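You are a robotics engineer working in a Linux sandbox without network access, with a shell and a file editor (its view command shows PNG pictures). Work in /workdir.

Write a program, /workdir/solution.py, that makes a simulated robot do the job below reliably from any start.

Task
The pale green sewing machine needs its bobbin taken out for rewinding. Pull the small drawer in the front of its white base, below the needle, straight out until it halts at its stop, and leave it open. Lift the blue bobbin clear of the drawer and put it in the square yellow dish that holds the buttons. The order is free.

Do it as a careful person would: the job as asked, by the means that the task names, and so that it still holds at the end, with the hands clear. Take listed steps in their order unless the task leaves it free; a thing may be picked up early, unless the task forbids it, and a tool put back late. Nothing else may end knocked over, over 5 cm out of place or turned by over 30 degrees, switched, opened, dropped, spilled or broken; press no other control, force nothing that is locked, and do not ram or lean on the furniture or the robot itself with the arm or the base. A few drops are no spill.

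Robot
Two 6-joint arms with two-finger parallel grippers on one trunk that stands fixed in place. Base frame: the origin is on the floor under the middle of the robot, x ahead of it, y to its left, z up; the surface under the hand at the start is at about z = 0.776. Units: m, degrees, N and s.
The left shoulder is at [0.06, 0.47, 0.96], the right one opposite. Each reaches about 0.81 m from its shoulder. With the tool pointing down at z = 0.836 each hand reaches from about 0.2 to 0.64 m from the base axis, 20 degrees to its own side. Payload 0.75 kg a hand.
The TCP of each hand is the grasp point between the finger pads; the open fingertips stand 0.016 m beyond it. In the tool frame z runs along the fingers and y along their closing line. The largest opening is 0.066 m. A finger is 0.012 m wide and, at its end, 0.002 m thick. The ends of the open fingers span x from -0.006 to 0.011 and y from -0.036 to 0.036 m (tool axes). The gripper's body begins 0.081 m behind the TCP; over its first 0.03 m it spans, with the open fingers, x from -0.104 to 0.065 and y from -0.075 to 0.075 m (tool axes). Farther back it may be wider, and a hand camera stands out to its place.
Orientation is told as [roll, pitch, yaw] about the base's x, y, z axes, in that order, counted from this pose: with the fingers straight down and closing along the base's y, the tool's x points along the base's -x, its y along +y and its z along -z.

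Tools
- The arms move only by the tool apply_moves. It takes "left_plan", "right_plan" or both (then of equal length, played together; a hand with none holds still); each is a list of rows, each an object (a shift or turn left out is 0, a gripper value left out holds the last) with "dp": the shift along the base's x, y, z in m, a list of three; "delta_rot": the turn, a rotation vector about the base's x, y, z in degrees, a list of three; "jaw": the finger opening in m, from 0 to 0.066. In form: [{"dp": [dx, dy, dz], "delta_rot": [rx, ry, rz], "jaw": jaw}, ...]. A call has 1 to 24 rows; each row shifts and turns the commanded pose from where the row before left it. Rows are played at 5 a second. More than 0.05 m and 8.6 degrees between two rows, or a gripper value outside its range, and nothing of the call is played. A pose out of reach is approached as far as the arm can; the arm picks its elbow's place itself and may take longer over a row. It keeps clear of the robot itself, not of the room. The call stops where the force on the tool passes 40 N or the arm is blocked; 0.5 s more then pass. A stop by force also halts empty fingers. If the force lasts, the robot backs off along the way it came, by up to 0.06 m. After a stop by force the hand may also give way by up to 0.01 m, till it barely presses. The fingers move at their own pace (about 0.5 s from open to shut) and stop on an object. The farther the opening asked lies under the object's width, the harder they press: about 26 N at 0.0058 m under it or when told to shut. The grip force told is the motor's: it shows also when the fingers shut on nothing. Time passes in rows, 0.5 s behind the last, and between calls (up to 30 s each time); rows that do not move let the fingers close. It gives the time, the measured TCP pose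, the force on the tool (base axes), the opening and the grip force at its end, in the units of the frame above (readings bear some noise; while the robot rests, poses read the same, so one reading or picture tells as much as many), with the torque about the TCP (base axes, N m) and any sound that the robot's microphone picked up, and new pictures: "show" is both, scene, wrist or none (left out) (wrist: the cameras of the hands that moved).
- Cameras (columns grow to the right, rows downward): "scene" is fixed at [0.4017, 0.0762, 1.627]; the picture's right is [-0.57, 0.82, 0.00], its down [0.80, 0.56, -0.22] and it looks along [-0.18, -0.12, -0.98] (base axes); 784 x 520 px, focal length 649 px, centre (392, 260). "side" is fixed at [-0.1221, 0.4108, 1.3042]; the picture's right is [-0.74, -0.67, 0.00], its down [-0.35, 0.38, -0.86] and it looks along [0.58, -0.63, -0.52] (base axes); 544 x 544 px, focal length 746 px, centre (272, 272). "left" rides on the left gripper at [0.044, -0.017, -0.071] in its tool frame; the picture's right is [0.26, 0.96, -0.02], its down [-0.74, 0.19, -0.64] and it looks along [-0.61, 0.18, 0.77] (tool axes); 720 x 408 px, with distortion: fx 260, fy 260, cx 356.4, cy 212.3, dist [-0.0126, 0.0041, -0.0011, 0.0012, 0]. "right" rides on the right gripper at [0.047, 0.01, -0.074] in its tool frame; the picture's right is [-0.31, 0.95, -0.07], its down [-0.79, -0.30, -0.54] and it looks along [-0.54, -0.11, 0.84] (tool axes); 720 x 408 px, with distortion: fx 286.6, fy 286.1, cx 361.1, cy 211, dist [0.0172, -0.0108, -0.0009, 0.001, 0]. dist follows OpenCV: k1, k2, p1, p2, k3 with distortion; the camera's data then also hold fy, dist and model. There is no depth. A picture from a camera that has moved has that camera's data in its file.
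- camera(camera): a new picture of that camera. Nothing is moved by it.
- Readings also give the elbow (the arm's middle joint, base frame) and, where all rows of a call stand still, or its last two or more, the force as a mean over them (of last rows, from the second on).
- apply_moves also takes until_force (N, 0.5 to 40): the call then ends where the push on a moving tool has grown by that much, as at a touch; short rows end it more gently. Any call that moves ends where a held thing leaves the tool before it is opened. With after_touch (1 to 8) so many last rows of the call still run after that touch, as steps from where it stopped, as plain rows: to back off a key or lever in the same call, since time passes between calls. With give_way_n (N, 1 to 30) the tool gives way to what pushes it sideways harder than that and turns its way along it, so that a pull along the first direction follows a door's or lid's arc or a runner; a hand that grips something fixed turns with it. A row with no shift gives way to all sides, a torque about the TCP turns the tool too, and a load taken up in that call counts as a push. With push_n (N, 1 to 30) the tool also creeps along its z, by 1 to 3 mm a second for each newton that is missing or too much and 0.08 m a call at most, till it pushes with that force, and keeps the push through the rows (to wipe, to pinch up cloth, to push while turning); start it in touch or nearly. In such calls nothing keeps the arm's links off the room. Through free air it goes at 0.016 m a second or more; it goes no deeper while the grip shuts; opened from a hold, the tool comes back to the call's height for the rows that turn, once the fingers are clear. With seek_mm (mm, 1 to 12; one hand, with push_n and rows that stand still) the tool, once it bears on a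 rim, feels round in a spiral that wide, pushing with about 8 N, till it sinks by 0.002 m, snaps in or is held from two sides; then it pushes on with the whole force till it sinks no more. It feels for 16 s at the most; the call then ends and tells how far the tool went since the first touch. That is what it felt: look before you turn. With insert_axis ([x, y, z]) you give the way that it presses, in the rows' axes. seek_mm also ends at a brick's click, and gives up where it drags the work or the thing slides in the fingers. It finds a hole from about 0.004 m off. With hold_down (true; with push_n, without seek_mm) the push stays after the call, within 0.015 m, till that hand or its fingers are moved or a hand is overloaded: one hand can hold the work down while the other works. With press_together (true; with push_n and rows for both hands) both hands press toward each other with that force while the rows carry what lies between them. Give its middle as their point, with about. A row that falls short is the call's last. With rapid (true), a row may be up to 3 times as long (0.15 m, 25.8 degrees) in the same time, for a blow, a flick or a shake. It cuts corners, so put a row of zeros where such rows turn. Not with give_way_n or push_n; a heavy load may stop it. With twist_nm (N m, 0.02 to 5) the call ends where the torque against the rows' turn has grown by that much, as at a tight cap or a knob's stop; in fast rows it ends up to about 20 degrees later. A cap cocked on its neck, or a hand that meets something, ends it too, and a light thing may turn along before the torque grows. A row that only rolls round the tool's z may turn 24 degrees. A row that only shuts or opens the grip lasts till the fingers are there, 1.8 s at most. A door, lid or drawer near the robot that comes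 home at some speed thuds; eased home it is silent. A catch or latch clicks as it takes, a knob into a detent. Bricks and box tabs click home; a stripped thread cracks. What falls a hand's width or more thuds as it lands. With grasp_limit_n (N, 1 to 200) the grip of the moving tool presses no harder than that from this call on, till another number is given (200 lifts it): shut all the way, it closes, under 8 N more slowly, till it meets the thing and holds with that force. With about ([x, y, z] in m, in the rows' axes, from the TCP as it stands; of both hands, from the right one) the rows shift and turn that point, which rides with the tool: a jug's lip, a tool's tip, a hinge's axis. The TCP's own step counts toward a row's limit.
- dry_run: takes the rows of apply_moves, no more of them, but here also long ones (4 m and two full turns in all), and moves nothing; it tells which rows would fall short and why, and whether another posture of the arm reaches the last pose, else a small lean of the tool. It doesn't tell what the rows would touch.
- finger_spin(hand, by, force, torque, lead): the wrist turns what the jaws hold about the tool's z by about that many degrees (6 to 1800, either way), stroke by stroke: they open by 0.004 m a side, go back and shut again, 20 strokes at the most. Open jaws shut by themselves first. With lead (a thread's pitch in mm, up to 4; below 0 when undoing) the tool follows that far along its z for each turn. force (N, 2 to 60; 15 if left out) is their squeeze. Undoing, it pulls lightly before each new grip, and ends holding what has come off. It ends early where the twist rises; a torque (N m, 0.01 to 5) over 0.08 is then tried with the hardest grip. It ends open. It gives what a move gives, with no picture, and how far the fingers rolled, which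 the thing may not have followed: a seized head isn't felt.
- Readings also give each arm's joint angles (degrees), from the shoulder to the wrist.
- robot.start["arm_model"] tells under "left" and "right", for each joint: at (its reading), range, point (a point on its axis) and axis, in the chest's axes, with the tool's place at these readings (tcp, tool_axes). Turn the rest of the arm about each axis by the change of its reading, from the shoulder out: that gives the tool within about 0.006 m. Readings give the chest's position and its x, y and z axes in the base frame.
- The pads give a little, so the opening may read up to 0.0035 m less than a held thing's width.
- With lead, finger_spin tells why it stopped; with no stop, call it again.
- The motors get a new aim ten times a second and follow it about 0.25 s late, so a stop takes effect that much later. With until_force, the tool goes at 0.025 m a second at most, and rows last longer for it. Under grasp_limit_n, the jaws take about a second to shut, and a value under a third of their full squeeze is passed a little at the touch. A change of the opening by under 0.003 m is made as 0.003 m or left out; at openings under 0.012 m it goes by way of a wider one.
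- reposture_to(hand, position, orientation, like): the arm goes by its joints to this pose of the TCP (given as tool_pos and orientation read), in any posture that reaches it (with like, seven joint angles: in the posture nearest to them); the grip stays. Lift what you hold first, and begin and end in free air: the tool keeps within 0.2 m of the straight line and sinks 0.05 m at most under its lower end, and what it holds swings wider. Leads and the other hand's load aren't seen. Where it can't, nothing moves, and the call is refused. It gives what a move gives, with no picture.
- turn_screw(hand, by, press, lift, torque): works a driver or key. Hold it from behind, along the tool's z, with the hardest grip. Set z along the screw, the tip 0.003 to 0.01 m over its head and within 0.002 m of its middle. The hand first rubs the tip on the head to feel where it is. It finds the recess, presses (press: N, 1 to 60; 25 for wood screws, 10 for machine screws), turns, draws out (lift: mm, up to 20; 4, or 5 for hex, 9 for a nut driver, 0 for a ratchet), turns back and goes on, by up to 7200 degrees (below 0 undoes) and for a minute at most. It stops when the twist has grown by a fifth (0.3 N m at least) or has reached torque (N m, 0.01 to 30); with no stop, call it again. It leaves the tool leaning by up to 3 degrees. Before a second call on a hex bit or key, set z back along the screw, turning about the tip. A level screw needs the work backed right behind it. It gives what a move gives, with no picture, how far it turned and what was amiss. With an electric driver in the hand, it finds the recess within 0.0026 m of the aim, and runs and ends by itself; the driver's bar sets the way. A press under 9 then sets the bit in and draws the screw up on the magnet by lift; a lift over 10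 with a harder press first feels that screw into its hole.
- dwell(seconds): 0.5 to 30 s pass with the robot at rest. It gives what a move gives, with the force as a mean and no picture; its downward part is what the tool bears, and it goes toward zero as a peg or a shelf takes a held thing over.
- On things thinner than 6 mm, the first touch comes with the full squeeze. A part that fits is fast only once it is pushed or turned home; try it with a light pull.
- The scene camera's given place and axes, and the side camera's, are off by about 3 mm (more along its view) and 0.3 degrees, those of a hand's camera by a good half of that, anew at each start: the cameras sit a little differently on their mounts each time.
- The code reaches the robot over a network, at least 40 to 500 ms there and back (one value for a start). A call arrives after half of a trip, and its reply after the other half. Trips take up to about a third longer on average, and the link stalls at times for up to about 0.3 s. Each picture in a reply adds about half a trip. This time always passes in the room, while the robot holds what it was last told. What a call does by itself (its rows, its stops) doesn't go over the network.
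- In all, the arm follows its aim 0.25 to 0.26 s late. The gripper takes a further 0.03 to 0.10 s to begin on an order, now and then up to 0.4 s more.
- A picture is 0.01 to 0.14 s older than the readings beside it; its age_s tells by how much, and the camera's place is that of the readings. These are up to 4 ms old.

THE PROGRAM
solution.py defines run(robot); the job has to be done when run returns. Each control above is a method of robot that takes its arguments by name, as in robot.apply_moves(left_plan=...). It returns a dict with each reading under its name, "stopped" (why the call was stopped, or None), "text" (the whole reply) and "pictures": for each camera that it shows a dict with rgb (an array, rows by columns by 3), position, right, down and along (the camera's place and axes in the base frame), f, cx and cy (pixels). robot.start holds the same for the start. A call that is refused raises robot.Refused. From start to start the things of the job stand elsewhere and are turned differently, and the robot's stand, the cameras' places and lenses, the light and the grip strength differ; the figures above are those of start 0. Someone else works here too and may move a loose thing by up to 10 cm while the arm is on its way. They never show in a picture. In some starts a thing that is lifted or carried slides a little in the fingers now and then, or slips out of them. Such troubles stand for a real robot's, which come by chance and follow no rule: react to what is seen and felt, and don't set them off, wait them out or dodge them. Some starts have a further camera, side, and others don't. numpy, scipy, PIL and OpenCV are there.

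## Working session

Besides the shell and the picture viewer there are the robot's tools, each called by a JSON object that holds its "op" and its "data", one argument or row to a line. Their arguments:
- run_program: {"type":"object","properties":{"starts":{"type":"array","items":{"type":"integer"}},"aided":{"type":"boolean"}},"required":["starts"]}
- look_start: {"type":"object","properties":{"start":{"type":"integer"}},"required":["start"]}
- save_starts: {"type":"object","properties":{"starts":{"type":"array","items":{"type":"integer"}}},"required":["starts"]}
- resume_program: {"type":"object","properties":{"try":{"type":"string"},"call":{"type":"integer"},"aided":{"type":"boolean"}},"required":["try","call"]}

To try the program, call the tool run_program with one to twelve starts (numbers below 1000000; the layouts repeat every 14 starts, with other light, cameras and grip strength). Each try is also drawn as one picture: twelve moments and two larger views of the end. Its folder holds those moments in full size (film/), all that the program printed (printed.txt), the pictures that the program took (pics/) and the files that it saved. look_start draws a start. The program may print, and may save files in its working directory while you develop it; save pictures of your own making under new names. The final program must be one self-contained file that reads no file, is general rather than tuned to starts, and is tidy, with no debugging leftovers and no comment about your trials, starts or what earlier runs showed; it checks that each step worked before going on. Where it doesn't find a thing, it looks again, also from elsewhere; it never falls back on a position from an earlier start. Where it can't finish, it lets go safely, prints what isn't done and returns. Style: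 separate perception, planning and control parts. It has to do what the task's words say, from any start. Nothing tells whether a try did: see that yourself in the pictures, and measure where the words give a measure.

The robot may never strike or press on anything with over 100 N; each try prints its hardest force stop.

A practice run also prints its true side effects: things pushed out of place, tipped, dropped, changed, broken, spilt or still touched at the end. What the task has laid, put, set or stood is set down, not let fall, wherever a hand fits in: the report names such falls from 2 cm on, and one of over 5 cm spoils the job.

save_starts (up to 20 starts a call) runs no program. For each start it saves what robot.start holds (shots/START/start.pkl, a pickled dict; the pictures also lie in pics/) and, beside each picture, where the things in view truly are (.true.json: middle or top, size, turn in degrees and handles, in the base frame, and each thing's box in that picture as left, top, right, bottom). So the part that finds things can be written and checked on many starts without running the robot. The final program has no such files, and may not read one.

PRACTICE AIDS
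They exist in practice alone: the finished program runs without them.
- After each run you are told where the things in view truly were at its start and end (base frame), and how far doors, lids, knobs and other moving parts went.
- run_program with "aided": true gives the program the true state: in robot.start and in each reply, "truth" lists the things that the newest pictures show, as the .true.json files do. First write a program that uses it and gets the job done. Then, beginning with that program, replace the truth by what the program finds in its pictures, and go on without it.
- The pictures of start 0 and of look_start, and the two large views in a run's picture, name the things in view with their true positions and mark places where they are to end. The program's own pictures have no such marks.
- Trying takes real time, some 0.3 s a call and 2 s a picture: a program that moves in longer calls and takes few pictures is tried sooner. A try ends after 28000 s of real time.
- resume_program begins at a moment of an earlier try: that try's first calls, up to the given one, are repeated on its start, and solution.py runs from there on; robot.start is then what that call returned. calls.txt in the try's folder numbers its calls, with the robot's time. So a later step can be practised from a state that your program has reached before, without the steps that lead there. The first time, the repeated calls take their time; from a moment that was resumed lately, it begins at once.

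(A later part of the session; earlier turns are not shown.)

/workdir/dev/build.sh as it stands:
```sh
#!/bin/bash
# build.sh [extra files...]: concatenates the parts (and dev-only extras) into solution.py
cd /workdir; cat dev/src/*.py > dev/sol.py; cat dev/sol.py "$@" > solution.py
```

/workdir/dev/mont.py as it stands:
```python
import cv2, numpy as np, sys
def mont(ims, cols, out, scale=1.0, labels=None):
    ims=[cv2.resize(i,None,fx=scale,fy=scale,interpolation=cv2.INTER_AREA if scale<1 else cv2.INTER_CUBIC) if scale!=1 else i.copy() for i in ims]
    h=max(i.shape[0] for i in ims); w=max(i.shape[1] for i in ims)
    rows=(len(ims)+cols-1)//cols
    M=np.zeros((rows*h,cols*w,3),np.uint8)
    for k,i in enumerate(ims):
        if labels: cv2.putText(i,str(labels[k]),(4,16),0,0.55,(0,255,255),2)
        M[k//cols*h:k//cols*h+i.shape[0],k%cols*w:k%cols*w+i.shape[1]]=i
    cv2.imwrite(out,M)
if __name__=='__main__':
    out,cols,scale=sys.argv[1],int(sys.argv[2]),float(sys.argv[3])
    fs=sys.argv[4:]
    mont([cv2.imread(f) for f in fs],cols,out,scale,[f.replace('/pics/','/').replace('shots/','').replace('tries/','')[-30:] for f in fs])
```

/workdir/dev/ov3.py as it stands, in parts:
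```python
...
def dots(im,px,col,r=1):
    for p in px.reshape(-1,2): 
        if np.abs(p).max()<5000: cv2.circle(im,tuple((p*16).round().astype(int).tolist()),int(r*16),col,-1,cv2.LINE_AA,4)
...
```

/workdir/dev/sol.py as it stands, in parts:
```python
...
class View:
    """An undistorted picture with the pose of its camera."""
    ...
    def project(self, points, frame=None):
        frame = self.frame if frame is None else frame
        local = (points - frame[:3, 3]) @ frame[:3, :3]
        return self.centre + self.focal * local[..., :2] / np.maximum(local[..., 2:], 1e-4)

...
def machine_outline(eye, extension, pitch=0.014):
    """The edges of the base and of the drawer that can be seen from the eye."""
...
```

```bash
cd /workdir; cat runs/009_start2/log.txt
```

```text
  0 machine ('(434.7 155.5 778.9)', 'err', '(3.6 -4.8 -11.1 0.0 0.0 0.4)')
  1   urge (-133.1 0.0 3.2) ->  (13.1 -3.9 1.9)
  3   urge (-61.2 0.0 0.0) ->  (13.9 23.5 6.6)
  6 machine ('(432.4 155.3 784.2)', 'err', '(1.3 -4.9 -5.8 0.0 0.0 0.4)')
  6 dish ('(-103.1 -93.8 0.0)', '(-103.9 -92.7 3.5)', 'c1.00') TRUE (-102.9 -92.2 10.0) tilt 0
  6 dish ('(-100.4 -90.9 0.0)', '(-103.5 -86.2 3.5)', 'c1.00') TRUE (-102.9 -92.2 10.0) tilt 0
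  6 handle_grip L h-0 p30 r0 jaw 62.0 merit 0.0
  6 bobbin_grip L h-180 p-0 r0 jaw 32.2 merit 0.0
  6 handle_grip R None jaw 62.0 merit -inf
  6 bobbin_grip R h22 p40 r15 jaw 26.7 merit -15.0
  7   go l (-102.6 143.5 180.1) h-3 p-1 r0 miss (-1.7 -0.6 0.8) jaw 65.9 
  8   go l (-84.1 -8.7 114.8) h-0 p-0 r0 miss (1.0 0.9 -0.4) jaw 65.9 
  9 picture TRUE (23.8 -2.2 21.0) tilt 0
  9 bearings True q 0.97 ext 0.3 TRUE 0.0 jump (1.7 -0.8 -5.4) (0.4 1.7 2.6)
  9 handle_grip L h-0 p30 r0 jaw 62.0 merit 0.0
 10   go l (-59.4 -4.3 88.2) h5 p16 r3 miss (0.1 -1.3 1.2) jaw 61.9 
 11   go l (-37.4 0.0 67.4) h-0 p30 r0 miss (0.1 -0.1 0.8) jaw 61.9 
 12 picture TRUE (23.8 -2.2 21.0) tilt 0
 12 bearings True q 0.93 ext 0.0 TRUE 0.0 jump (2.1 -1.2 1.5) (-0.8 -0.7 0.6)
 13   go l (-25.4 0.0 40.4) h-0 p30 r0 miss (1.4 -1.3 0.5) jaw 61.9 
 14   go l (-25.4 0.0 40.4) h-0 p30 r0 miss (-0.0 0.9 -0.2) jaw 61.9 
 15 picture TRUE (23.8 -2.2 21.0) tilt 0
 15 bearings True q 0.90 ext 0.2 TRUE 0.0 jump (0.5 0.3 -0.2) (0.1 -0.1 0.2)
 16   go l (-17.4 0.0 22.4) h-0 p30 r0 miss (1.1 -0.6 0.6) jaw 61.9 
 17   go l (-17.4 0.0 22.4) h-0 p30 r0 miss (-0.8 -0.2 -0.2) jaw 61.9 
 18   jaw 0.0 -> 44.3 32.9 (-18.7 -0.5 22.2)
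 19   go l (-69.5 -0.5 22.2) h0 p30 r-0 miss (1.8 -0.2 -0.1) jaw 44.3 contact
 20   urge (-2.0 0.0 0.0) -> (-69.4 -0.8 22.0) (9.6 -12.0 -4.3)
 21   urge (-2.0 0.0 0.0) -> (-71.7 -0.7 22.0) (9.1 -12.3 -3.7)
 22   urge (-2.0 0.0 0.0) -> (-74.2 -0.5 21.9) (12.3 -16.5 -4.7)
 23   urge (-2.0 0.0 0.0) -> (-74.3 -0.5 21.9) (15.4 -18.6 -7.0)
 24   urge (-2.0 0.0 0.0) -> (-74.4 -0.5 21.9) (18.8 -22.0 -8.1)
 26   jaw 56.8 -> 57.2 0.0 (-74.3 -0.4 21.9)
 27   go l (-80.3 -0.4 46.9) h0 p30 r-0 miss (1.3 -2.5 3.1) jaw 57.2 contact
 28   go l (-79.0 -2.9 77.9) h-0 p30 r-1 miss (0.4 -1.1 1.6) jaw 57.2 contact
 30   go l (-92.1 15.8 85.1) h30 p-20 r-30 miss (0.1 0.5 2.6) jaw 65.9 
 31   go l (-52.1 15.8 85.1) h30 p-20 r-30 miss (0.7 1.1 -1.0) jaw 65.9 
 32 picture TRUE (-31.4 -2.7 21.0) tilt 0
 32 bearings True q 1.00 ext 54.9 TRUE 55.0 jump (-9.2 -0.8 1.3) (-0.1 1.8 -1.2)
 32 bobbin (-31.2 -2.1 21.0) up c0.77 TRUE (-31.4 -2.7 21.0) tilt 0
 32 bobbin_grip L h-180 p-0 r0 jaw 30.3 merit -0.3
 32 bobbin_grip R h53 p40 r-5 jaw 25.2 merit -21.4
 32 bobbin_grip L h-180 p-0 r0 jaw 30.3 merit -0.3
 33   go l (-100.6 16.2 85.4) h29 p-21 r-29 miss (-0.1 -0.3 3.4) jaw 29.9 
 36   go l (-71.2 -2.1 71.3) h-180 p-0 r0 miss (0.7 -0.5 1.0) jaw 29.9 
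 37   go l (-31.2 -2.1 71.3) h-180 p-0 r0 miss (-1.0 -0.8 0.1) jaw 29.9 
 38 picture TRUE (-31.4 -2.7 21.0) tilt 0
 38 bearings False q 0.31 ext 54.9 TRUE 55.0 jump (0.0 0.0 0.0) (0.0 0.0 0.0)
 38 bobbin (-36.8 -6.1 21.0) up c0.81 TRUE (-31.4 -2.7 21.0) tilt 0
 39   go l (-36.8 -6.1 50.3) h-180 p-0 r0 miss (1.4 1.1 -0.5) jaw 29.9 
 40   go l (-36.8 -6.1 50.3) h-180 p-0 r0 miss (-0.9 -0.2 -1.8) jaw 29.9 
 41   go l (-36.8 -6.1 50.3) h-180 p-0 r0 miss (-0.9 0.1 -0.8) jaw 29.9 
 42   go l (-36.8 -6.1 50.3) h-180 p-0 r0 miss (0.0 -0.6 -0.6) jaw 29.9 
 43 picture TRUE (-31.4 -2.7 21.0) tilt 0
 43 bearings True q 0.82 ext 54.9 TRUE 55.0 jump (5.8 3.2 -0.1) (0.7 -1.6 0.7)
 43 bobbin (-30.2 -2.7 21.0) up c0.72 TRUE (-31.4 -2.7 21.0) tilt 0
 44   go l (-30.2 -2.7 38.3) h-180 p-0 r0 miss (0.1 0.4 -0.2) jaw 29.9 
 45 picture TRUE (-31.4 -2.7 21.0) tilt 0
 45 bearings True q 0.73 ext 54.9 TRUE 55.0 jump (-0.2 0.3 0.4) (0.0 0.0 -0.0)
 45 bobbin (-30.2 -2.6 21.0) up c0.53 TRUE (-31.4 -2.7 21.0) tilt 0
 46   go l (-30.2 -2.6 26.3) h-180 p-0 r0 miss (-0.7 0.8 -1.2) jaw 29.9 contact
 47 picture TRUE (-31.4 -2.7 21.0) tilt 0
 48   jaw 21.7 -> 22.0 0.2 (-30.6 -1.9 24.8)
 49   go l (-30.2 -2.6 22.2) h-180 p-0 r0 miss (-1.3 1.3 -1.1) jaw 22.0 contact
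 50   jaw 0.0 -> 19.4 32.7 (-31.4 -1.5 21.1)
 51   go l (-31.4 -1.5 56.1) h180 p0 r-0 miss (0.8 -0.5 -0.7) jaw 19.4 contact
 52   go l (-67.7 -47.8 80.4) h-155 p0 r-0 miss (0.6 -0.8 -0.3) jaw 19.4 
 53   go l (-104.7 -93.7 45.4) h-130 p0 r-0 miss (-0.9 0.2 -2.1) jaw 19.4 
 54 picture TRUE (-103.9 -92.2 43.0) tilt 1
 54 dish None TRUE (-102.9 -92.2 10.0) tilt 0
 56 dish None TRUE (-102.9 -92.2 10.0) tilt 0
 56 dish ('(-98.8 -89.9 0.0)', '(-99.0 -90.9 3.5)', 'c0.68') TRUE (-102.9 -92.2 10.0) tilt 0
 57   go l (-99.8 -91.9 34.4) h-130 p0 r-0 miss (0.6 0.9 -0.3) jaw 19.4 
 58   go l (-99.8 -91.9 16.4) h-130 p0 r-0 miss (0.7 0.8 -0.2) jaw 19.4 contact
 59   urge (-0.0 -0.0 -2.5) -> (-99.2 -91.3 14.2) (2.1 -5.7 6.1)
 60   urge (-0.0 -0.0 -2.5) -> (-99.6 -90.5 11.5) (1.9 -4.3 5.3)
 61   urge (-0.0 -0.0 -2.5) -> (-99.1 -91.0 10.4) (-0.3 -0.3 7.5)
 62   urge (-0.0 -0.0 -2.5) -> (-99.0 -91.1 10.3) (-2.4 2.1 9.6)
 63 !! MOVED button saucer [0.336, 0.06, 0.8] [0.339, 0.057, 0.8]
 63   jaw 27.4 -> 27.7 0.2 (-98.8 -91.4 10.3)
 64   go l (-98.8 -91.4 50.6) h-130 p1 r-0 miss (-0.4 0.7 -3.9) jaw 27.7 contact
 65 picture TRUE (-95.8 -91.8 10.0) tilt 0
 66   go l (-60.1 -28.7 65.2) h-131 p-5 r8 miss (0.8 0.8 -0.5) jaw 65.5 
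 67   go l (-21.0 33.4 83.8) h-135 p-10 r15 miss (0.2 -0.0 0.7) jaw 65.5 
 68 picture TRUE (-95.8 -91.8 10.0) tilt 0
 68 bearings True q 0.79 ext 54.8 TRUE 55.0 jump (-0.1 -0.8 -1.1) (-0.5 0.6 0.2)
 69   urge (-110.3 0.0 115.7) -> (-129.6 43.5 198.5) (1.4 0.4 -8.6)
 70 >> Done.
 70 cpu 14 [[[-0.1, -2.3, -0.7, -0.3, -0.2, -0.0], [0.2, -0.2, 0.2, 0.2, 0.1, 0.2]], [[-0.2, -2.4, -0.8, -0.2, -0.3, -0.2], [0.2, -0.2, 0.0, 0.2, 0.3, 0.2]]]
```

```bash
cd /workdir
cat > dev/rv.py <<'E'
"""rv.py RUNDIR [n...] : montage of the run's pictures with overlays"""
import pickle,sys,cv2,glob
sys.path.insert(0,'/workdir/dev')
from mont import mont
from sol import *
from ov3 import dots,wire,crop
def load(d):
    if not d.startswith('runs'): d=glob.glob('/workdir/runs/%s_start%s'%tuple(d.split(':')))[0]
    R=pickle.load(open(d+'/rec.pkl','rb')); out=[]
    for l in R['views']:
        p=R['rec'][l['n']-1][2]['pictures'][l['hand']]; v=View(p,l['frame']); v.free=np.unpackbits(l['free'],axis=1)[:,:v.free.shape[1]].astype(np.float32); v.l=l; v.pic=p; out.append(v)
    return R,out
if __name__=='__main__':
    ims=[];lab=[]
    for a in sys.argv[2:]:
        d,*ns=a.split(','); R,V=load(d)
        for v in V:
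            l=v.l
            if ns and str(l['n']) not in ns: continue
            im=(255*(v.rgb[...,::-1]/255)**.85).astype(np.uint8).copy()
            cv2.drawContours(im,cv2.findContours(np.uint8(v.free<.5),cv2.RETR_LIST,cv2.CHAIN_APPROX_SIMPLE)[0],-1,(255,0,255),1)
            if l['hand'][0] in 'lr': dots(im,v.project(machine_outline(v.eye,l['e']).points),(0,0,255),.8)
            ims.append(cv2.resize(im,None,fx=408/im.shape[0],fy=408/im.shape[0],interpolation=cv2.INTER_AREA)); lab.append('%s %d'%(d,l['n']))
    sc=float(sys.argv[1]); mont(ims,int(2.5/sc),'/workdir/dev/a.png',sc,lab)
E
python3 dev/rv.py 0.6 009:2
```

```text
(no output)
```

View /workdir/dev/a.png

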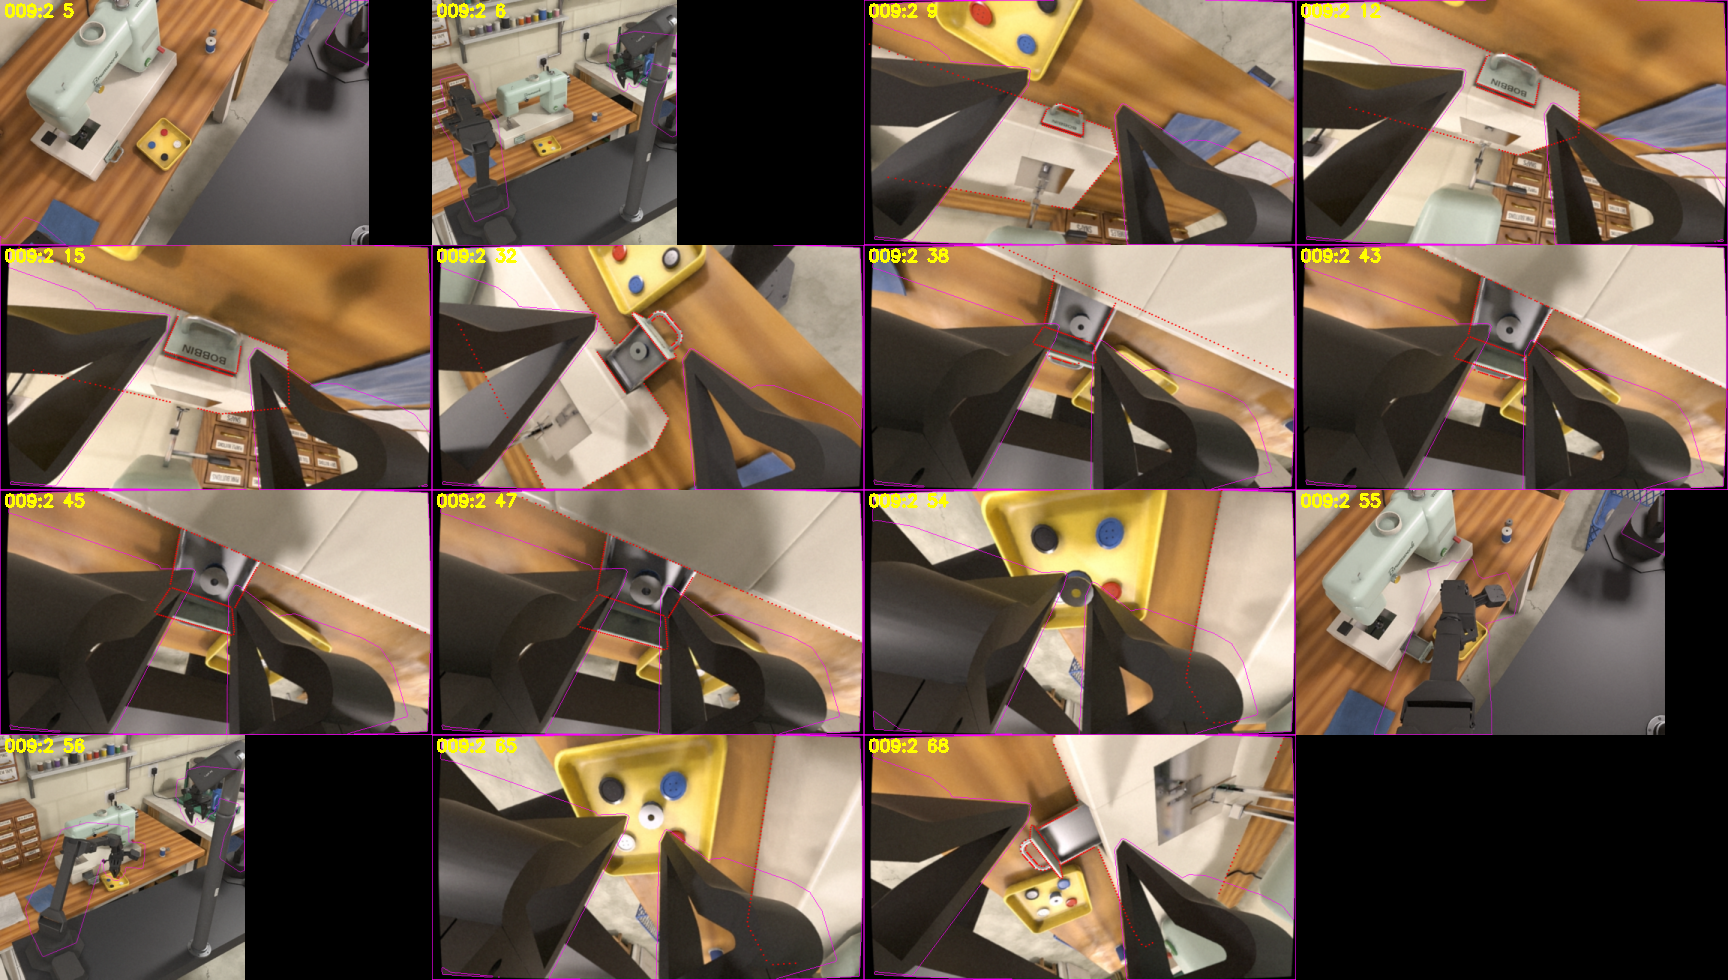

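{"op": "run_program", "data": {
  "starts": [0,1,3,4,5,6,7,8,9,10,11,12],
  "aided": true
}}

```text
start 0: the program ran to its end; ended at 417 s after 198 calls; force stops 3, the hardest at 46 N; side effects: under bobbin tipped; fitted bobbin was let fall 3 cm into its place; picture: runs/010_start0/film.png
truly, at the start (base frame, m): sewing machine bobbin drawer middle [0.47, 0.084, 0.795], slid to 0.0 (shut 0.0, open 0.055); fitted bobbin middle [0.478, 0.096, 0.796], turned 30.0 degrees; button saucer top [0.369, -0.096, 0.779], turned 180.0 degrees; sewing machine start button middle [0.489, -0.16, 0.876], slid to -0.0 (shut 0.0, open 0.003); sewing machine power switch middle [0.482, -0.215, 0.872], turned to -0.0 degrees (shut 0.0, open 36.0); sewing machine bobbin winder middle [0.559, -0.175, 1.053], slid to 0.0 (shut 0.0, open 0.02); sewing button middle [0.344, -0.119, 0.782], turned 180.0 degrees; button saucer middle [0.369, -0.096, 0.786], turned 180.0 degrees; sewing button middle [0.344, -0.069, 0.782], turned 180.0 degrees; sewing button middle [0.394, -0.122, 0.782], turned 180.0 degrees; sewing machine middle [0.547, -0.04, 0.918], turned -90.0 degrees; sewing button middle [0.395, -0.072, 0.782], turned 180.0 degrees; sewing machine needle bar middle [0.541, 0.084, 0.893], slid to -0.0 (shut 0.0, open 0.012); sewing machine hand wheel middle [0.553, -0.259, 0.986], turned to 0.0 degrees (shut 0.0, open 360.0); sewing machine presser foot middle [0.562, 0.127, 0.892], slid to 0.0 (shut 0.0, open 0.012); denim patch middle [0.436, 0.322, 0.777], its own corners [[0.515, 0.258, 0.778], [0.498, 0.395, 0.777], [0.361, 0.383, 0.777], [0.378, 0.247, 0.778]], 100% lying open
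truly, at the end (base frame, m): sewing machine bobbin drawer middle [0.414, 0.086, 0.795], slid to 0.055 (shut 0.0, open 0.055); fitted bobbin middle [0.368, -0.122, 0.79], turned -9.0 degrees; button saucer top [0.369, -0.096, 0.779], turned 180.0 degrees; thread spool middle [0.393, -0.351, 0.791], turned 90.0 degrees; empty bobbin middle [0.413, -0.411, 0.781], turned 90.0 degrees; denim patch middle [0.436, 0.322, 0.777], its own corners [[0.515, 0.258, 0.778], [0.498, 0.395, 0.777], [0.361, 0.383, 0.777], [0.378, 0.247, 0.778]], 100% lying open; sewing machine hand wheel middle [0.551, -0.258, 0.986], turned to 0.1 degrees (shut 0.0, open 360.0); sewing machine power switch middle [0.48, -0.214, 0.872], turned to -0.0 degrees (shut 0.0, open 36.0); handkerchief middle [0.467, 0.532, 0.776], its own corners [[0.559, 0.422, 0.778], [0.578, 0.618, 0.776], [0.38, 0.638, 0.778], [0.362, 0.441, 0.778]], 100% lying open; water distiller start button middle [0.42, -0.776, 0.879], slid to -0.0 (shut 0.0, open 0.003); sewing machine bobbin winder middle [0.558, -0.174, 1.053], slid to 0.0 (shut 0.0, open 0.02); sewing machine presser foot middle [0.561, 0.128, 0.892], slid to 0.0 (shut 0.0, open 0.012); sewing machine start button middle [0.488, -0.159, 0.876], slid to -0.0 (shut 0.0, open 0.003); sewing button middle [0.344, -0.119, 0.782], turned 180.0 degrees; sewing button middle [0.394, -0.122, 0.782], turned 180.0 degrees
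truly, parts that move: sewing machine bobbin drawer slides from 0 (shut) to 55 (open) mm: 0 at the start, 0 to 55 on the way, 55 at the end; sewing machine start button slides from 0 (shut) to 3 (open) mm: -0 at the start, -0 to -0 on the way, -0 at the end; sewing machine power switch turns from 0 (shut) to 36 (open) degrees: -0 at the start, -0 to -0 on the way, -0 at the end; sewing machine bobbin winder slides from 0 (shut) to 20 (open) mm: 0 at the start, 0 to 0 on the way, 0 at the end; sewing machine needle bar slides from 0 (shut) to 12 (open) mm: -0 at the start, -0 to -0 on the way, -0 at the end; sewing machine hand wheel turns from 0 (shut) to 360 (open) degrees: 0 at the start, 0 to 0.1 on the way, 0.1 at the end; sewing machine presser foot slides from 0 (shut) to 12 (open) mm: 0 at the start, 0 to 0 on the way, 0 at the end; water distiller start button slides from 0 (shut) to 3 (open) mm: -0 at the start, -0 to -0 on the way, -0 at the end
Setback: the dish was not found
Setback: stopped in row 10 (left hand): the force on the tool passed its limit at 40 N (the readings are from after the stop); the commanded pose is now the measured one
Setback: the bobbin was not found
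Setback: the bobbin was not found
Setback: stopped in row 8 (left hand): the force on the tool passed its limit at 40 N (the readings are from after the stop); the commanded pose is now the measured one
Setback: the bobbin was not found
Setback: the bobbin was not found
Setback: the bobbin was not found
Setback: stopped in row 6 (left hand): the force on the tool passed its limit at 46 N (the readings are from after the stop); the commanded pose is now the measured one
Setback: the hand did not arrive
Setback: the bobbin was not found
Setback: the bobbin was not found
Not done: the bobbin is not in the dish

start 1: the program ran to its end; ended at 156 s after 83 calls; force stops 0; side effects: none; picture: runs/010_start1/film.png
truly, at the start (base frame, m): sewing machine bobbin drawer middle [0.49, -0.12, 0.807], slid to 0.0 (shut 0.0, open 0.055); button saucer top [0.354, -0.427, 0.791], turned 2.0 degrees; sewing machine power switch middle [0.467, -0.419, 0.884], turned to -0.0 degrees (shut 0.0, open 36.0); sewing machine hand wheel middle [0.532, -0.471, 0.997], turned to 0.0 degrees (shut 0.0, open 360.0); sewing machine start button middle [0.48, -0.366, 0.887], slid to -0.0 (shut 0.0, open 0.003); sewing machine bobbin winder middle [0.548, -0.389, 1.064], slid to 0.0 (shut 0.0, open 0.02); sewing button middle [0.328, -0.401, 0.793], turned 2.0 degrees; sewing button middle [0.328, -0.452, 0.793], turned 2.0 degrees; button saucer middle [0.354, -0.427, 0.798], turned 2.0 degrees; sewing button middle [0.379, -0.402, 0.793], turned 2.0 degrees; sewing button middle [0.38, -0.453, 0.793], turned 2.0 degrees; denim patch middle [0.485, 0.119, 0.788], its own corners [[0.555, 0.047, 0.79], [0.555, 0.185, 0.789], [0.418, 0.189, 0.789], [0.418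, 0.052, 0.79]], 100% lying open; sewing machine needle bar middle [0.561, -0.129, 0.904], slid to -0.0 (shut 0.0, open 0.012); thread spool middle [0.362, -0.543, 0.809], turned 83.0 degrees; sewing machine presser foot middle [0.586, -0.089, 0.904], slid to 0.0 (shut 0.0, open 0.012); sewing machine middle [0.552, -0.253, 0.929], turned -97.0 degrees
truly, at the end (base frame, m): sewing machine bobbin drawer middle [0.435, -0.114, 0.807], slid to 0.055 (shut 0.0, open 0.055); fitted bobbin middle [0.34, -0.419, 0.797], turned -74.0 degrees; button saucer top [0.355, -0.426, 0.791], turned 1.0 degrees; thread spool middle [0.362, -0.543, 0.809], turned 83.0 degrees; empty bobbin middle [0.376, -0.605, 0.793], turned 83.0 degrees; sewing machine hand wheel middle [0.532, -0.471, 0.997], turned to 0.0 degrees (shut 0.0, open 360.0); denim patch middle [0.485, 0.119, 0.788], its own corners [[0.555, 0.047, 0.79], [0.555, 0.185, 0.789], [0.418, 0.189, 0.789], [0.418, 0.052, 0.79]], 100% lying open; sewing button middle [0.329, -0.451, 0.793], turned 1.0 degrees; sewing machine power switch middle [0.467, -0.419, 0.884], turned to -0.0 degrees (shut 0.0, open 36.0); sewing button middle [0.38, -0.453, 0.793], turned 1.0 degrees; button saucer middle [0.355, -0.426, 0.798], turned 1.0 degrees; water distiller start button middle [0.339, -0.969, 0.89], slid to -0.0 (shut 0.0, open 0.003); sewing button middle [0.331, -0.398, 0.793], turned 2.0 degrees; sewing button middle [0.379, -0.402, 0.793], turned 1.0 degrees; sewing machine bobbin winder middle [0.548, -0.389, 1.064], slid to 0.0 (shut 0.0, open 0.02); sewing machine start button middle [0.48, -0.366, 0.887], slid to -0.0 (shut 0.0, open 0.003)
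truly, parts that move: sewing machine bobbin drawer slides from 0 (shut) to 55 (open) mm: 0 at the start, 0 to 55 on the way, 55 at the end; sewing machine power switch turns from 0 (shut) to 36 (open) degrees: -0 at the start, -0 to -0 on the way, -0 at the end; sewing machine hand wheel turns from 0 (shut) to 360 (open) degrees: 0 at the start, 0 to 0 on the way, 0 at the end; sewing machine start button slides from 0 (shut) to 3 (open) mm: -0 at the start, -0 to -0 on the way, -0 at the end; sewing machine bobbin winder slides from 0 (shut) to 20 (open) mm: 0 at the start, 0 to 0 on the way, 0 at the end; sewing machine needle bar slides from 0 (shut) to 12 (open) mm: -0 at the start, -0 to -0 on the way, -0 at the end; sewing machine presser foot slides from 0 (shut) to 12 (open) mm: 0 at the start, 0 to 0 on the way, 0 at the end; water distiller start button slides from 0 (shut) to 3 (open) mm: -0 at the start, -0 to -0 on the way, -0 at the end
Done.

start 3: the program ran to its end; ended at 282 s after 170 calls; force stops 1, the hardest at 44 N; side effects: fitted bobbin was let fall 3 cm into its place; picture: runs/010_start3/film.png
truly, at the start (base frame, m): sewing machine bobbin drawer middle [0.549, 0.527, 0.807], slid to 0.0 (shut 0.0, open 0.055); fitted bobbin middle [0.568, 0.535, 0.808], turned 158.0 degrees; button saucer top [0.455, 0.433, 0.79], turned -2.0 degrees; sewing button middle [0.431, 0.46, 0.793], turned -2.0 degrees; sewing button middle [0.429, 0.41, 0.793], turned -2.0 degrees; thread spool middle [0.447, 0.097, 0.801], turned 166.0 degrees; button saucer middle [0.455, 0.433, 0.797], turned -2.0 degrees; empty bobbin middle [0.464, 0.036, 0.793], turned 87.0 degrees; sewing button middle [0.48, 0.456, 0.793], turned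 -2.0 degrees; sewing button middle [0.479, 0.406, 0.793], turned -2.0 degrees; sewing machine needle bar middle [0.62, 0.523, 0.904], slid to -0.0 (shut 0.0, open 0.012); sewing machine start button middle [0.554, 0.282, 0.887], slid to -0.0 (shut 0.0, open 0.003); sewing machine middle [0.619, 0.398, 0.929], turned -93.0 degrees; sewing machine presser foot middle [0.643, 0.564, 0.904], slid to 0.0 (shut 0.0, open 0.012); sewing machine power switch middle [0.544, 0.227, 0.884], turned to -0.0 degrees (shut 0.0, open 36.0); sewing machine hand wheel middle [0.612, 0.179, 0.997], turned to 0.0 degrees (shut 0.0, open 360.0)
truly, at the end (base frame, m): sewing machine bobbin drawer middle [0.494, 0.53, 0.807], slid to 0.055 (shut 0.0, open 0.055); fitted bobbin middle [0.459, 0.433, 0.797], turned 163.0 degrees; button saucer top [0.455, 0.433, 0.79], turned -2.0 degrees; water distiller start button middle [0.449, -0.329, 0.89], slid to -0.0 (shut 0.0, open 0.003); empty bobbin middle [0.464, 0.036, 0.793], turned 87.0 degrees; distilled water jug middle [0.497, -0.394, 0.941], turned 107.0 degrees; denim patch middle [0.529, 0.766, 0.789], its own corners [[0.604, 0.698, 0.79], [0.595, 0.836, 0.789], [0.458, 0.831, 0.789], [0.467, 0.695, 0.79]], 100% lying open; thread spool middle [0.447, 0.097, 0.801], turned 166.0 degrees; sewing button middle [0.431, 0.46, 0.793], turned -2.0 degrees
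truly, parts that move: sewing machine bobbin drawer slides from 0 (shut) to 55 (open) mm: 0 at the start, 0 to 55 on the way, 55 at the end; sewing machine needle bar slides from 0 (shut) to 12 (open) mm: -0 at the start, -0 to -0 on the way, -0 at the end; sewing machine start button slides from 0 (shut) to 3 (open) mm: -0 at the start, -0 to -0 on the way, -0 at the end; sewing machine presser foot slides from 0 (shut) to 12 (open) mm: 0 at the start, 0 to 0 on the way, 0 at the end; sewing machine power switch turns from 0 (shut) to 36 (open) degrees: -0 at the start, -0 to -0 on the way, -0 at the end; sewing machine hand wheel turns from 0 (shut) to 360 (open) degrees: 0 at the start, 0 to 0 on the way, 0 at the end; water distiller start button slides from 0 (shut) to 3 (open) mm: -0 at the start, -0 to -0 on the way, -0 at the end; sewing machine bobbin winder slides from 0 (shut) to 20 (open) mm: 0 at the start, 0 to 0 on the way, 0 at the end
Setback: the dish was not found
Setback: the bobbin was not found
Setback: the bobbin was not found
Setback: stopped in row 4 (left hand): the force on the tool passed its limit at 44 N (the readings are from after the stop); the commanded pose is now the measured one
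Setback: the drawer is short of its stop
Setback: the bobbin was not found
Setback: the bobbin was not found
Setback: the bobbin was not found
Setback: the bobbin was not found
Setback: the bobbin was not found
Setback: the bobbin was not found
Setback: the bobbin was not found
Not done: the bobbin is not in the dish

start 4: the program ran to its end; ended at 589 s after 278 calls; force stops 0; side effects: under bobbin tipped; picture: runs/010_start4/film.png
truly, at the start (base frame, m): sewing machine bobbin drawer middle [0.471, 0.005, 0.801], slid to 0.0 (shut 0.0, open 0.055); fitted bobbin middle [0.47, 0.009, 0.802], turned 177.0 degrees; button saucer top [0.338, -0.102, 0.785], turned -57.0 degrees; sewing machine start button middle [0.464, -0.241, 0.881], slid to -0.0 (shut 0.0, open 0.003); sewing machine middle [0.534, -0.127, 0.923], turned -96.0 degrees; sewing button middle [0.329, -0.138, 0.788], turned -57.0 degrees; sewing machine bobbin winder middle [0.532, -0.263, 1.059], slid to 0.0 (shut 0.0, open 0.02); button saucer middle [0.338, -0.102, 0.792], turned -57.0 degrees; sewing button middle [0.372, -0.11, 0.788], turned -57.0 degrees; sewing button middle [0.303, -0.093, 0.788], turned -57.0 degrees; sewing button middle [0.346, -0.066, 0.788], turned -57.0 degrees; sewing machine needle bar middle [0.541, -0.003, 0.898], slid to -0.0 (shut 0.0, open 0.012); sewing machine power switch middle [0.451, -0.295, 0.878], turned to -0.0 degrees (shut 0.0, open 36.0); sewing machine presser foot middle [0.566, 0.037, 0.898], slid to 0.0 (shut 0.0, open 0.012); sewing machine hand wheel middle [0.516, -0.346, 0.991], turned to 0.0 degrees (shut 0.0, open 360.0); denim patch middle [0.462, 0.244, 0.783], its own corners [[0.533, 0.173, 0.784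], [0.532, 0.311, 0.783], [0.394, 0.313, 0.783], [0.396, 0.176, 0.784]], 100% lying open
truly, at the end (base frame, m): sewing machine bobbin drawer middle [0.408, 0.006, 0.801], slid to 0.055 (shut 0.0, open 0.055); fitted bobbin middle [0.333, -0.127, 0.791], turned -118.0 degrees; button saucer top [0.338, -0.102, 0.785], turned -57.0 degrees; thread spool middle [0.348, -0.42, 0.803], turned 84.0 degrees; empty bobbin middle [0.362, -0.482, 0.787], turned 84.0 degrees; sewing machine hand wheel middle [0.516, -0.348, 0.991], turned to 0.1 degrees (shut 0.0, open 360.0); denim patch middle [0.462, 0.244, 0.783], its own corners [[0.533, 0.173, 0.784], [0.532, 0.311, 0.783], [0.394, 0.313, 0.783], [0.396, 0.176, 0.784]], 100% lying open; sewing machine power switch middle [0.45, -0.298, 0.878], turned to -0.0 degrees (shut 0.0, open 36.0); sewing machine bobbin winder middle [0.53, -0.265, 1.059], slid to 0.0 (shut 0.0, open 0.02); water distiller start button middle [0.33, -0.845, 0.884], slid to -0.0 (shut 0.0, open 0.003); sewing machine start button middle [0.462, -0.244, 0.881], slid to -0.0 (shut 0.0, open 0.003); handkerchief middle [0.515, 0.45, 0.782], its own corners [[0.595, 0.331, 0.784], [0.634, 0.524, 0.782], [0.44, 0.564, 0.784], [0.401, 0.371, 0.784]], 100% lying open; sewing machine presser foot middle [0.558, 0.036, 0.898], slid to 0.0 (shut 0.0, open 0.012); sewing machine needle bar middle [0.534, -0.004, 0.898], slid to -0.0 (shut 0.0, open 0.012); distilled water jug middle [0.376, -0.913, 0.927], turned 104.0 degrees; sewing button middle [0.346, -0.066, 0.788], turned -57.0 degrees
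truly, parts that move: sewing machine bobbin drawer slides from 0 (shut) to 55 (open) mm: 0 at the start, 0 to 55 on the way, 55 at the end; sewing machine start button slides from 0 (shut) to 3 (open) mm: -0 at the start, -0 to -0 on the way, -0 at the end; sewing machine bobbin winder slides from 0 (shut) to 20 (open) mm: 0 at the start, 0 to 0 on the way, 0 at the end; sewing machine needle bar slides from 0 (shut) to 12 (open) mm: -0 at the start, -0 to -0 on the way, -0 at the end; sewing machine power switch turns from 0 (shut) to 36 (open) degrees: -0 at the start, -0 to -0 on the way, -0 at the end; sewing machine presser foot slides from 0 (shut) to 12 (open) mm: 0 at the start, 0 to 0.1 on the way, 0 at the end; sewing machine hand wheel turns from 0 (shut) to 360 (open) degrees: 0 at the start, 0 to 0.1 on the way, 0.1 at the end; water distiller start button slides from 0 (shut) to 3 (open) mm: -0 at the start, -0 to -0 on the way, -0 at the end
Setback: the dish was not found
Setback: no clear way was found
Setback: the fingers missed the bobbin
Setback: the drawer is short of its stop
Setback: the drawer is short of its stop
Setback: the drawer is short of its stop
Setback: the drawer is short of its stop
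Setback: the bobbin was not found
Setback: the bobbin was not found
Setback: the bobbin was not found
Setback: the bobbin was not found
Setback: the bobbin was not found
Not done: the bobbin is not in the dish

start 5: the program ran to its end; ended at 362 s after 170 calls; force stops 0; side effects: under bobbin tipped; fitted bobbin was let fall 3 cm into its place; picture: runs/010_start5/film.png
truly, at the start (base frame, m): sewing machine bobbin drawer middle [0.472, 0.058, 0.792], slid to 0.0 (shut 0.0, open 0.055); fitted bobbin middle [0.481, 0.071, 0.793], turned 6.0 degrees; button saucer top [0.35, -0.195, 0.776], turned 163.0 degrees; sewing machine bobbin winder middle [0.539, -0.208, 1.05], slid to 0.0 (shut 0.0, open 0.02); sewing machine needle bar middle [0.543, 0.052, 0.889], slid to -0.0 (shut 0.0, open 0.012); sewing machine start button middle [0.471, -0.188, 0.872], slid to -0.0 (shut 0.0, open 0.003); sewing machine presser foot middle [0.568, 0.092, 0.889], slid to 0.0 (shut 0.0, open 0.012); sewing button middle [0.333, -0.161, 0.779], turned 163.0 degrees; sewing machine power switch middle [0.459, -0.242, 0.869], turned to -0.0 degrees (shut 0.0, open 36.0); sewing button middle [0.318, -0.211, 0.779], turned 163.0 degrees; button saucer middle [0.35, -0.195, 0.783], turned 163.0 degrees; sewing machine middle [0.538, -0.073, 0.914], turned -95.0 degrees; sewing button middle [0.384, -0.179, 0.779], turned 163.0 degrees; sewing machine hand wheel middle [0.525, -0.291, 0.982], turned to 0.0 degrees (shut 0.0, open 360.0); sewing button middle [0.367, -0.229, 0.779], turned 163.0 degrees; denim patch middle [0.459, 0.297, 0.774], its own corners [[0.532, 0.227, 0.775], [0.527, 0.365, 0.774], [0.39, 0.365, 0.774], [0.395, 0.228, 0.775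]], 100% lying open
truly, at the end (base frame, m): sewing machine bobbin drawer middle [0.418, 0.063, 0.792], slid to 0.055 (shut 0.0, open 0.055); fitted bobbin middle [0.319, -0.147, 0.784], turned 22.0 degrees; button saucer top [0.35, -0.195, 0.776], turned 163.0 degrees; thread spool middle [0.358, -0.369, 0.794], turned 85.0 degrees; empty bobbin middle [0.373, -0.43, 0.778], turned 85.0 degrees; sewing machine hand wheel middle [0.525, -0.291, 0.982], turned to 0.0 degrees (shut 0.0, open 360.0); denim patch middle [0.459, 0.297, 0.774], its own corners [[0.532, 0.227, 0.775], [0.527, 0.365, 0.774], [0.39, 0.365, 0.774], [0.395, 0.228, 0.775]], 100% lying open; sewing machine power switch middle [0.459, -0.242, 0.869], turned to -0.0 degrees (shut 0.0, open 36.0); water distiller start button middle [0.349, -0.795, 0.875], slid to -0.0 (shut 0.0, open 0.003); sewing machine bobbin winder middle [0.539, -0.208, 1.05], slid to 0.0 (shut 0.0, open 0.02); sewing button middle [0.367, -0.229, 0.779], turned 163.0 degrees; sewing button middle [0.318, -0.211, 0.779], turned 163.0 degrees; sewing machine start button middle [0.471, -0.188, 0.872], slid to -0.0 (shut 0.0, open 0.003); handkerchief middle [0.508, 0.504, 0.773], its own corners [[0.59, 0.386, 0.775], [0.626, 0.581, 0.773], [0.431, 0.617, 0.775], [0.395, 0.423, 0.775]], 100% lying open; button saucer middle [0.35, -0.195, 0.783], turned 163.0 degrees; sewing machine presser foot middle [0.568, 0.092, 0.889], slid to 0.0 (shut 0.0, open 0.012)
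truly, parts that move: sewing machine bobbin drawer slides from 0 (shut) to 55 (open) mm: 0 at the start, 0 to 55 on the way, 55 at the end; sewing machine bobbin winder slides from 0 (shut) to 20 (open) mm: 0 at the start, 0 to 0 on the way, 0 at the end; sewing machine needle bar slides from 0 (shut) to 12 (open) mm: -0 at the start, -0 to -0 on the way, -0 at the end; sewing machine start button slides from 0 (shut) to 3 (open) mm: -0 at the start, -0 to -0 on the way, -0 at the end; sewing machine presser foot slides from 0 (shut) to 12 (open) mm: 0 at the start, 0 to 0 on the way, 0 at the end; sewing machine power switch turns from 0 (shut) to 36 (open) degrees: -0 at the start, -0 to -0 on the way, -0 at the end; sewing machine hand wheel turns from 0 (shut) to 360 (open) degrees: 0 at the start, 0 to 0 on the way, 0 at the end; water distiller start button slides from 0 (shut) to 3 (open) mm: -0 at the start, -0 to -0 on the way, -0 at the end
Setback: stopped in row 11 (left hand): the held thing left the tool; the commanded pose is now the measured one
Setback: the dish was not found
Setback: the bobbin was not found
Setback: the bobbin is out of reach
Setback: the bobbin was not found
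Setback: the bobbin was not found
Setback: the bobbin was not found
Setback: the bobbin was not found
Setback: the bobbin was not found
Setback: the bobbin was not found
Setback: the bobbin was not found
Setback: the bobbin was not found
Not done: the bobbin is not in the dish

start 6: the program ran to its end; ended at 170 s after 78 calls; force stops 0; side effects: none; picture: runs/010_start6/film.png
truly, at the start (base frame, m): sewing machine bobbin drawer middle [0.578, 0.012, 0.796], slid to 0.0 (shut 0.0, open 0.055); fitted bobbin middle [0.591, 0.024, 0.797], turned -144.0 degrees; button saucer top [0.458, -0.209, 0.779], turned -79.0 degrees; sewing button middle [0.431, -0.189, 0.782], turned -79.0 degrees; sewing button middle [0.437, -0.238, 0.782], turned -79.0 degrees; button saucer middle [0.458, -0.209, 0.786], turned -79.0 degrees; sewing button middle [0.478, -0.181, 0.782], turned -79.0 degrees; sewing button middle [0.485, -0.229, 0.782], turned -79.0 degrees; denim patch middle [0.543, 0.249, 0.778], its own corners [[0.622, 0.186, 0.779], [0.605, 0.323, 0.778], [0.468, 0.31, 0.778], [0.485, 0.174, 0.779]], 100% lying open; sewing machine start button middle [0.598, -0.232, 0.876], slid to -0.0 (shut 0.0, open 0.003); sewing machine needle bar middle [0.649, 0.013, 0.893], slid to -0.0 (shut 0.0, open 0.012); sewing machine power switch middle [0.591, -0.287, 0.873], turned to -0.0 degrees (shut 0.0, open 36.0); sewing machine presser foot middle [0.67, 0.055, 0.893], slid to 0.0 (shut 0.0, open 0.012); sewing machine bobbin winder middle [0.668, -0.247, 1.053], slid to 0.0 (shut 0.0, open 0.02); sewing machine middle [0.655, -0.112, 0.918], turned -90.0 degrees; sewing machine hand wheel middle [0.662, -0.331, 0.986], turned to 0.0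 degrees (shut 0.0, open 360.0)
truly, at the end (base frame, m): sewing machine bobbin drawer middle [0.523, 0.012, 0.796], slid to 0.055 (shut 0.0, open 0.055); fitted bobbin middle [0.457, -0.207, 0.786], turned -113.0 degrees; button saucer top [0.458, -0.21, 0.779], turned -79.0 degrees; thread spool middle [0.503, -0.423, 0.797], turned 90.0 degrees; empty bobbin middle [0.523, -0.483, 0.782], turned 90.0 degrees; denim patch middle [0.543, 0.249, 0.778], its own corners [[0.622, 0.186, 0.779], [0.605, 0.323, 0.778], [0.468, 0.31, 0.778], [0.485, 0.174, 0.779]], 100% lying open; sewing button middle [0.437, -0.238, 0.782], turned -79.0 degrees; sewing machine power switch middle [0.591, -0.287, 0.873], turned to -0.0 degrees (shut 0.0, open 36.0); sewing machine hand wheel middle [0.662, -0.331, 0.986], turned to 0.0 degrees (shut 0.0, open 360.0); handkerchief middle [0.573, 0.46, 0.777], its own corners [[0.666, 0.35, 0.778], [0.684, 0.547, 0.777], [0.486, 0.565, 0.778], [0.468, 0.369, 0.779]], 100% lying open; water distiller start button middle [0.531, -0.848, 0.879], slid to -0.0 (shut 0.0, open 0.003); sewing button middle [0.485, -0.229, 0.782], turned -79.0 degrees; button saucer middle [0.458, -0.21, 0.786], turned -79.0 degrees; sewing button middle [0.43, -0.189, 0.782], turned -79.0 degrees
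truly, parts that move: sewing machine bobbin drawer slides from 0 (shut) to 55 (open) mm: 0 at the start, 0 to 55 on the way, 55 at the end; sewing machine start button slides from 0 (shut) to 3 (open) mm: -0 at the start, -0 to -0 on the way, -0 at the end; sewing machine needle bar slides from 0 (shut) to 12 (open) mm: -0 at the start, -0 to -0 on the way, -0 at the end; sewing machine power switch turns from 0 (shut) to 36 (open) degrees: -0 at the start, -0 to -0 on the way, -0 at the end; sewing machine presser foot slides from 0 (shut) to 12 (open) mm: 0 at the start, 0 to 0 on the way, 0 at the end; sewing machine bobbin winder slides from 0 (shut) to 20 (open) mm: 0 at the start, 0 to 0 on the way, 0 at the end; sewing machine hand wheel turns from 0 (shut) to 360 (open) degrees: 0 at the start, 0 to 0 on the way, 0 at the end; water distiller start button slides from 0 (shut) to 3 (open) mm: -0 at the start, -0 to -0 on the way, -0 at the end
Done.

start 7: the program ran to its end; ended at 319 s after 185 calls; force stops 2, the hardest at 40 N; side effects: none; picture: runs/010_start7/film.png
truly, at the start (base frame, m): sewing machine bobbin drawer middle [0.496, 0.08, 0.8], slid to 0.0 (shut 0.0, open 0.055); fitted bobbin middle [0.509, 0.07, 0.801], turned -39.0 degrees; button saucer top [0.41, -0.177, 0.784], turned 6.0 degrees; sewing button middle [0.384, -0.155, 0.786], turned 6.0 degrees; sewing button middle [0.388, -0.202, 0.786], turned 6.0 degrees; button saucer middle [0.41, -0.177, 0.791], turned 6.0 degrees; sewing button middle [0.431, -0.152, 0.786], turned 6.0 degrees; sewing machine start button middle [0.531, -0.163, 0.88], slid to -0.0 (shut 0.0, open 0.003); sewing button middle [0.436, -0.199, 0.786], turned 6.0 degrees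; sewing machine power switch middle [0.528, -0.218, 0.877], turned to -0.0 degrees (shut 0.0, open 36.0); sewing machine bobbin winder middle [0.602, -0.172, 1.058], slid to 0.0 (shut 0.0, open 0.02); sewing machine middle [0.581, -0.039, 0.922], turned -86.0 degrees; sewing machine hand wheel middle [0.601, -0.257, 0.99], turned to 0.0 degrees (shut 0.0, open 360.0); thread spool middle [0.448, -0.359, 0.804], turned 94.0 degrees; sewing machine needle bar middle [0.567, 0.085, 0.897], slid to -0.0 (shut 0.0, open 0.012); sewing machine presser foot middle [0.584, 0.129, 0.897], slid to 0.0 (shut 0.0, open 0.012)
truly, at the end (base frame, m): sewing machine bobbin drawer middle [0.441, 0.077, 0.8], slid to 0.0548 (shut 0.0, open 0.055); fitted bobbin middle [0.473, 0.065, 0.801], turned -44.0 degrees; button saucer top [0.41, -0.177, 0.784], turned 6.0 degrees; thread spool middle [0.448, -0.359, 0.804], turned 94.0 degrees; denim patch middle [0.446, 0.315, 0.782], its own corners [[0.529, 0.257, 0.783], [0.503, 0.392, 0.782], [0.367, 0.371, 0.782], [0.393, 0.236, 0.783]], 100% lying open; empty bobbin middle [0.473, -0.417, 0.786], turned 94.0 degrees; sewing machine hand wheel middle [0.601, -0.257, 0.99], turned to 0.0 degrees (shut 0.0, open 360.0); sewing machine power switch middle [0.528, -0.218, 0.877], turned to -0.0 degrees (shut 0.0, open 36.0); sewing button middle [0.388, -0.202, 0.786], turned 6.0 degrees; sewing button middle [0.436, -0.199, 0.786], turned 6.0 degrees; button saucer middle [0.41, -0.177, 0.791], turned 6.0 degrees; sewing machine presser foot middle [0.585, 0.129, 0.897], slid to 0.0 (shut 0.0, open 0.012); sewing button middle [0.384, -0.155, 0.786], turned 6.0 degrees; sewing machine start button middle [0.531, -0.163, 0.88], slid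 to -0.0 (shut 0.0, open 0.003); sewing machine needle bar middle [0.567, 0.085, 0.897], slid to -0.0 (shut 0.0, open 0.012); sewing machine bobbin winder middle [0.602, -0.173, 1.058], slid to 0.0 (shut 0.0, open 0.02)
truly, parts that move: sewing machine bobbin drawer slides from 0 (shut) to 55 (open) mm: 0 at the start, 0 to 55 on the way, 54.8 at the end; sewing machine start button slides from 0 (shut) to 3 (open) mm: -0 at the start, -0 to -0 on the way, -0 at the end; sewing machine power switch turns from 0 (shut) to 36 (open) degrees: -0 at the start, -0 to -0 on the way, -0 at the end; sewing machine bobbin winder slides from 0 (shut) to 20 (open) mm: 0 at the start, 0 to 0 on the way, 0 at the end; sewing machine hand wheel turns from 0 (shut) to 360 (open) degrees: 0 at the start, 0 to 0 on the way, 0 at the end; sewing machine needle bar slides from 0 (shut) to 12 (open) mm: -0 at the start, -0 to -0 on the way, -0 at the end; sewing machine presser foot slides from 0 (shut) to 12 (open) mm: 0 at the start, 0 to 0 on the way, 0 at the end
Setback: the fingers missed the bobbin
Setback: stopped in row 10 (right hand): the force on the tool passed its limit at 40 N (the readings are from after the stop); the commanded pose is now the measured one
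Setback: stopped in row 2 (right hand): the force on the tool passed its limit at 40 N (the readings are from after the stop); the commanded pose is now the measured one
Setback: a move was refused: row 1 steps farther than a row can; nothing moved
Setback: a move was refused: row 1 steps farther than a row can; nothing moved
Setback: a move was refused: row 1 steps farther than a row can; nothing moved
Setback: a move was refused: row 1 steps farther than a row can; nothing moved
Setback: a move was refused: row 1 steps farther than a row can; nothing moved
Setback: a move was refused: row 1 steps farther than a row can; nothing moved
Setback: a move was refused: row 1 steps farther than a row can; nothing moved
Setback: a move was refused: row 1 steps farther than a row can; nothing moved
Setback: the hand did not arrive
Not done: the bobbin is not in the dish

start 8: the program ran to its end; ended at 217 s after 137 calls; force stops 0; side effects: under bobbin tipped; fitted bobbin was let fall 4 cm into its place; picture: runs/010_start8/film.png
truly, at the start (base frame, m): sewing machine bobbin drawer middle [0.507, 0.084, 0.792], slid to 0.0 (shut 0.0, open 0.055); fitted bobbin middle [0.528, 0.093, 0.793], turned 126.0 degrees; button saucer top [0.43, -0.138, 0.776], turned -176.0 degrees; sewing machine start button middle [0.543, -0.159, 0.872], slid to -0.0 (shut 0.0, open 0.003); sewing machine power switch middle [0.54, -0.215, 0.869], turned to -0.0 degrees (shut 0.0, open 36.0); sewing button middle [0.408, -0.163, 0.778], turned -176.0 degrees; sewing button middle [0.404, -0.114, 0.778], turned -176.0 degrees; button saucer middle [0.43, -0.138, 0.782], turned -176.0 degrees; sewing button middle [0.456, -0.162, 0.778], turned -176.0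 degrees; sewing button middle [0.454, -0.113, 0.778], turned -176.0 degrees; sewing machine bobbin winder middle [0.614, -0.169, 1.049], slid to 0.0 (shut 0.0, open 0.02); sewing machine hand wheel middle [0.613, -0.253, 0.982], turned to 0.0 degrees (shut 0.0, open 360.0); sewing machine middle [0.592, -0.035, 0.914], turned -86.0 degrees; thread spool middle [0.46, -0.356, 0.793], turned 94.0 degrees; sewing machine needle bar middle [0.578, 0.088, 0.889], slid to -0.0 (shut 0.0, open 0.012); sewing machine presser foot middle [0.596, 0.132, 0.889], slid to 0.0 (shut 0.0, open 0.012)
truly, at the end (base frame, m): sewing machine bobbin drawer middle [0.452, 0.08, 0.792], slid to 0.055 (shut 0.0, open 0.055); fitted bobbin middle [0.426, -0.098, 0.786], turned -84.0 degrees; button saucer top [0.43, -0.138, 0.776], turned -176.0 degrees; thread spool middle [0.46, -0.356, 0.793], turned 94.0 degrees; denim patch middle [0.458, 0.318, 0.774], its own corners [[0.54, 0.26, 0.775], [0.514, 0.396, 0.774], [0.379, 0.374, 0.774], [0.404, 0.24, 0.775]], 100% lying open; empty bobbin middle [0.484, -0.414, 0.778], turned 94.0 degrees; handkerchief middle [0.474, 0.53, 0.773], its own corners [[0.573, 0.426, 0.774], [0.579, 0.624, 0.773], [0.38, 0.63, 0.774], [0.375, 0.433, 0.775]], 100% lying open; sewing machine power switch middle [0.54, -0.215, 0.869], turned to -0.0 degrees (shut 0.0, open 36.0); sewing button middle [0.408, -0.163, 0.778], turned -176.0 degrees; sewing machine presser foot middle [0.596, 0.132, 0.889], slid to 0.0 (shut 0.0, open 0.012); sewing machine start button middle [0.543, -0.159, 0.872], slid to -0.0 (shut 0.0, open 0.003); sewing machine needle bar middle [0.578, 0.088, 0.889], slid to -0.0 (shut 0.0, open 0.012); water distiller start button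 middle [0.515, -0.778, 0.875], slid to -0.0 (shut 0.0, open 0.003); sewing button middle [0.456, -0.162, 0.778], turned -176.0 degrees; button saucer middle [0.43, -0.138, 0.782], turned -176.0 degrees; sewing button middle [0.402, -0.115, 0.778], turned -174.0 degrees
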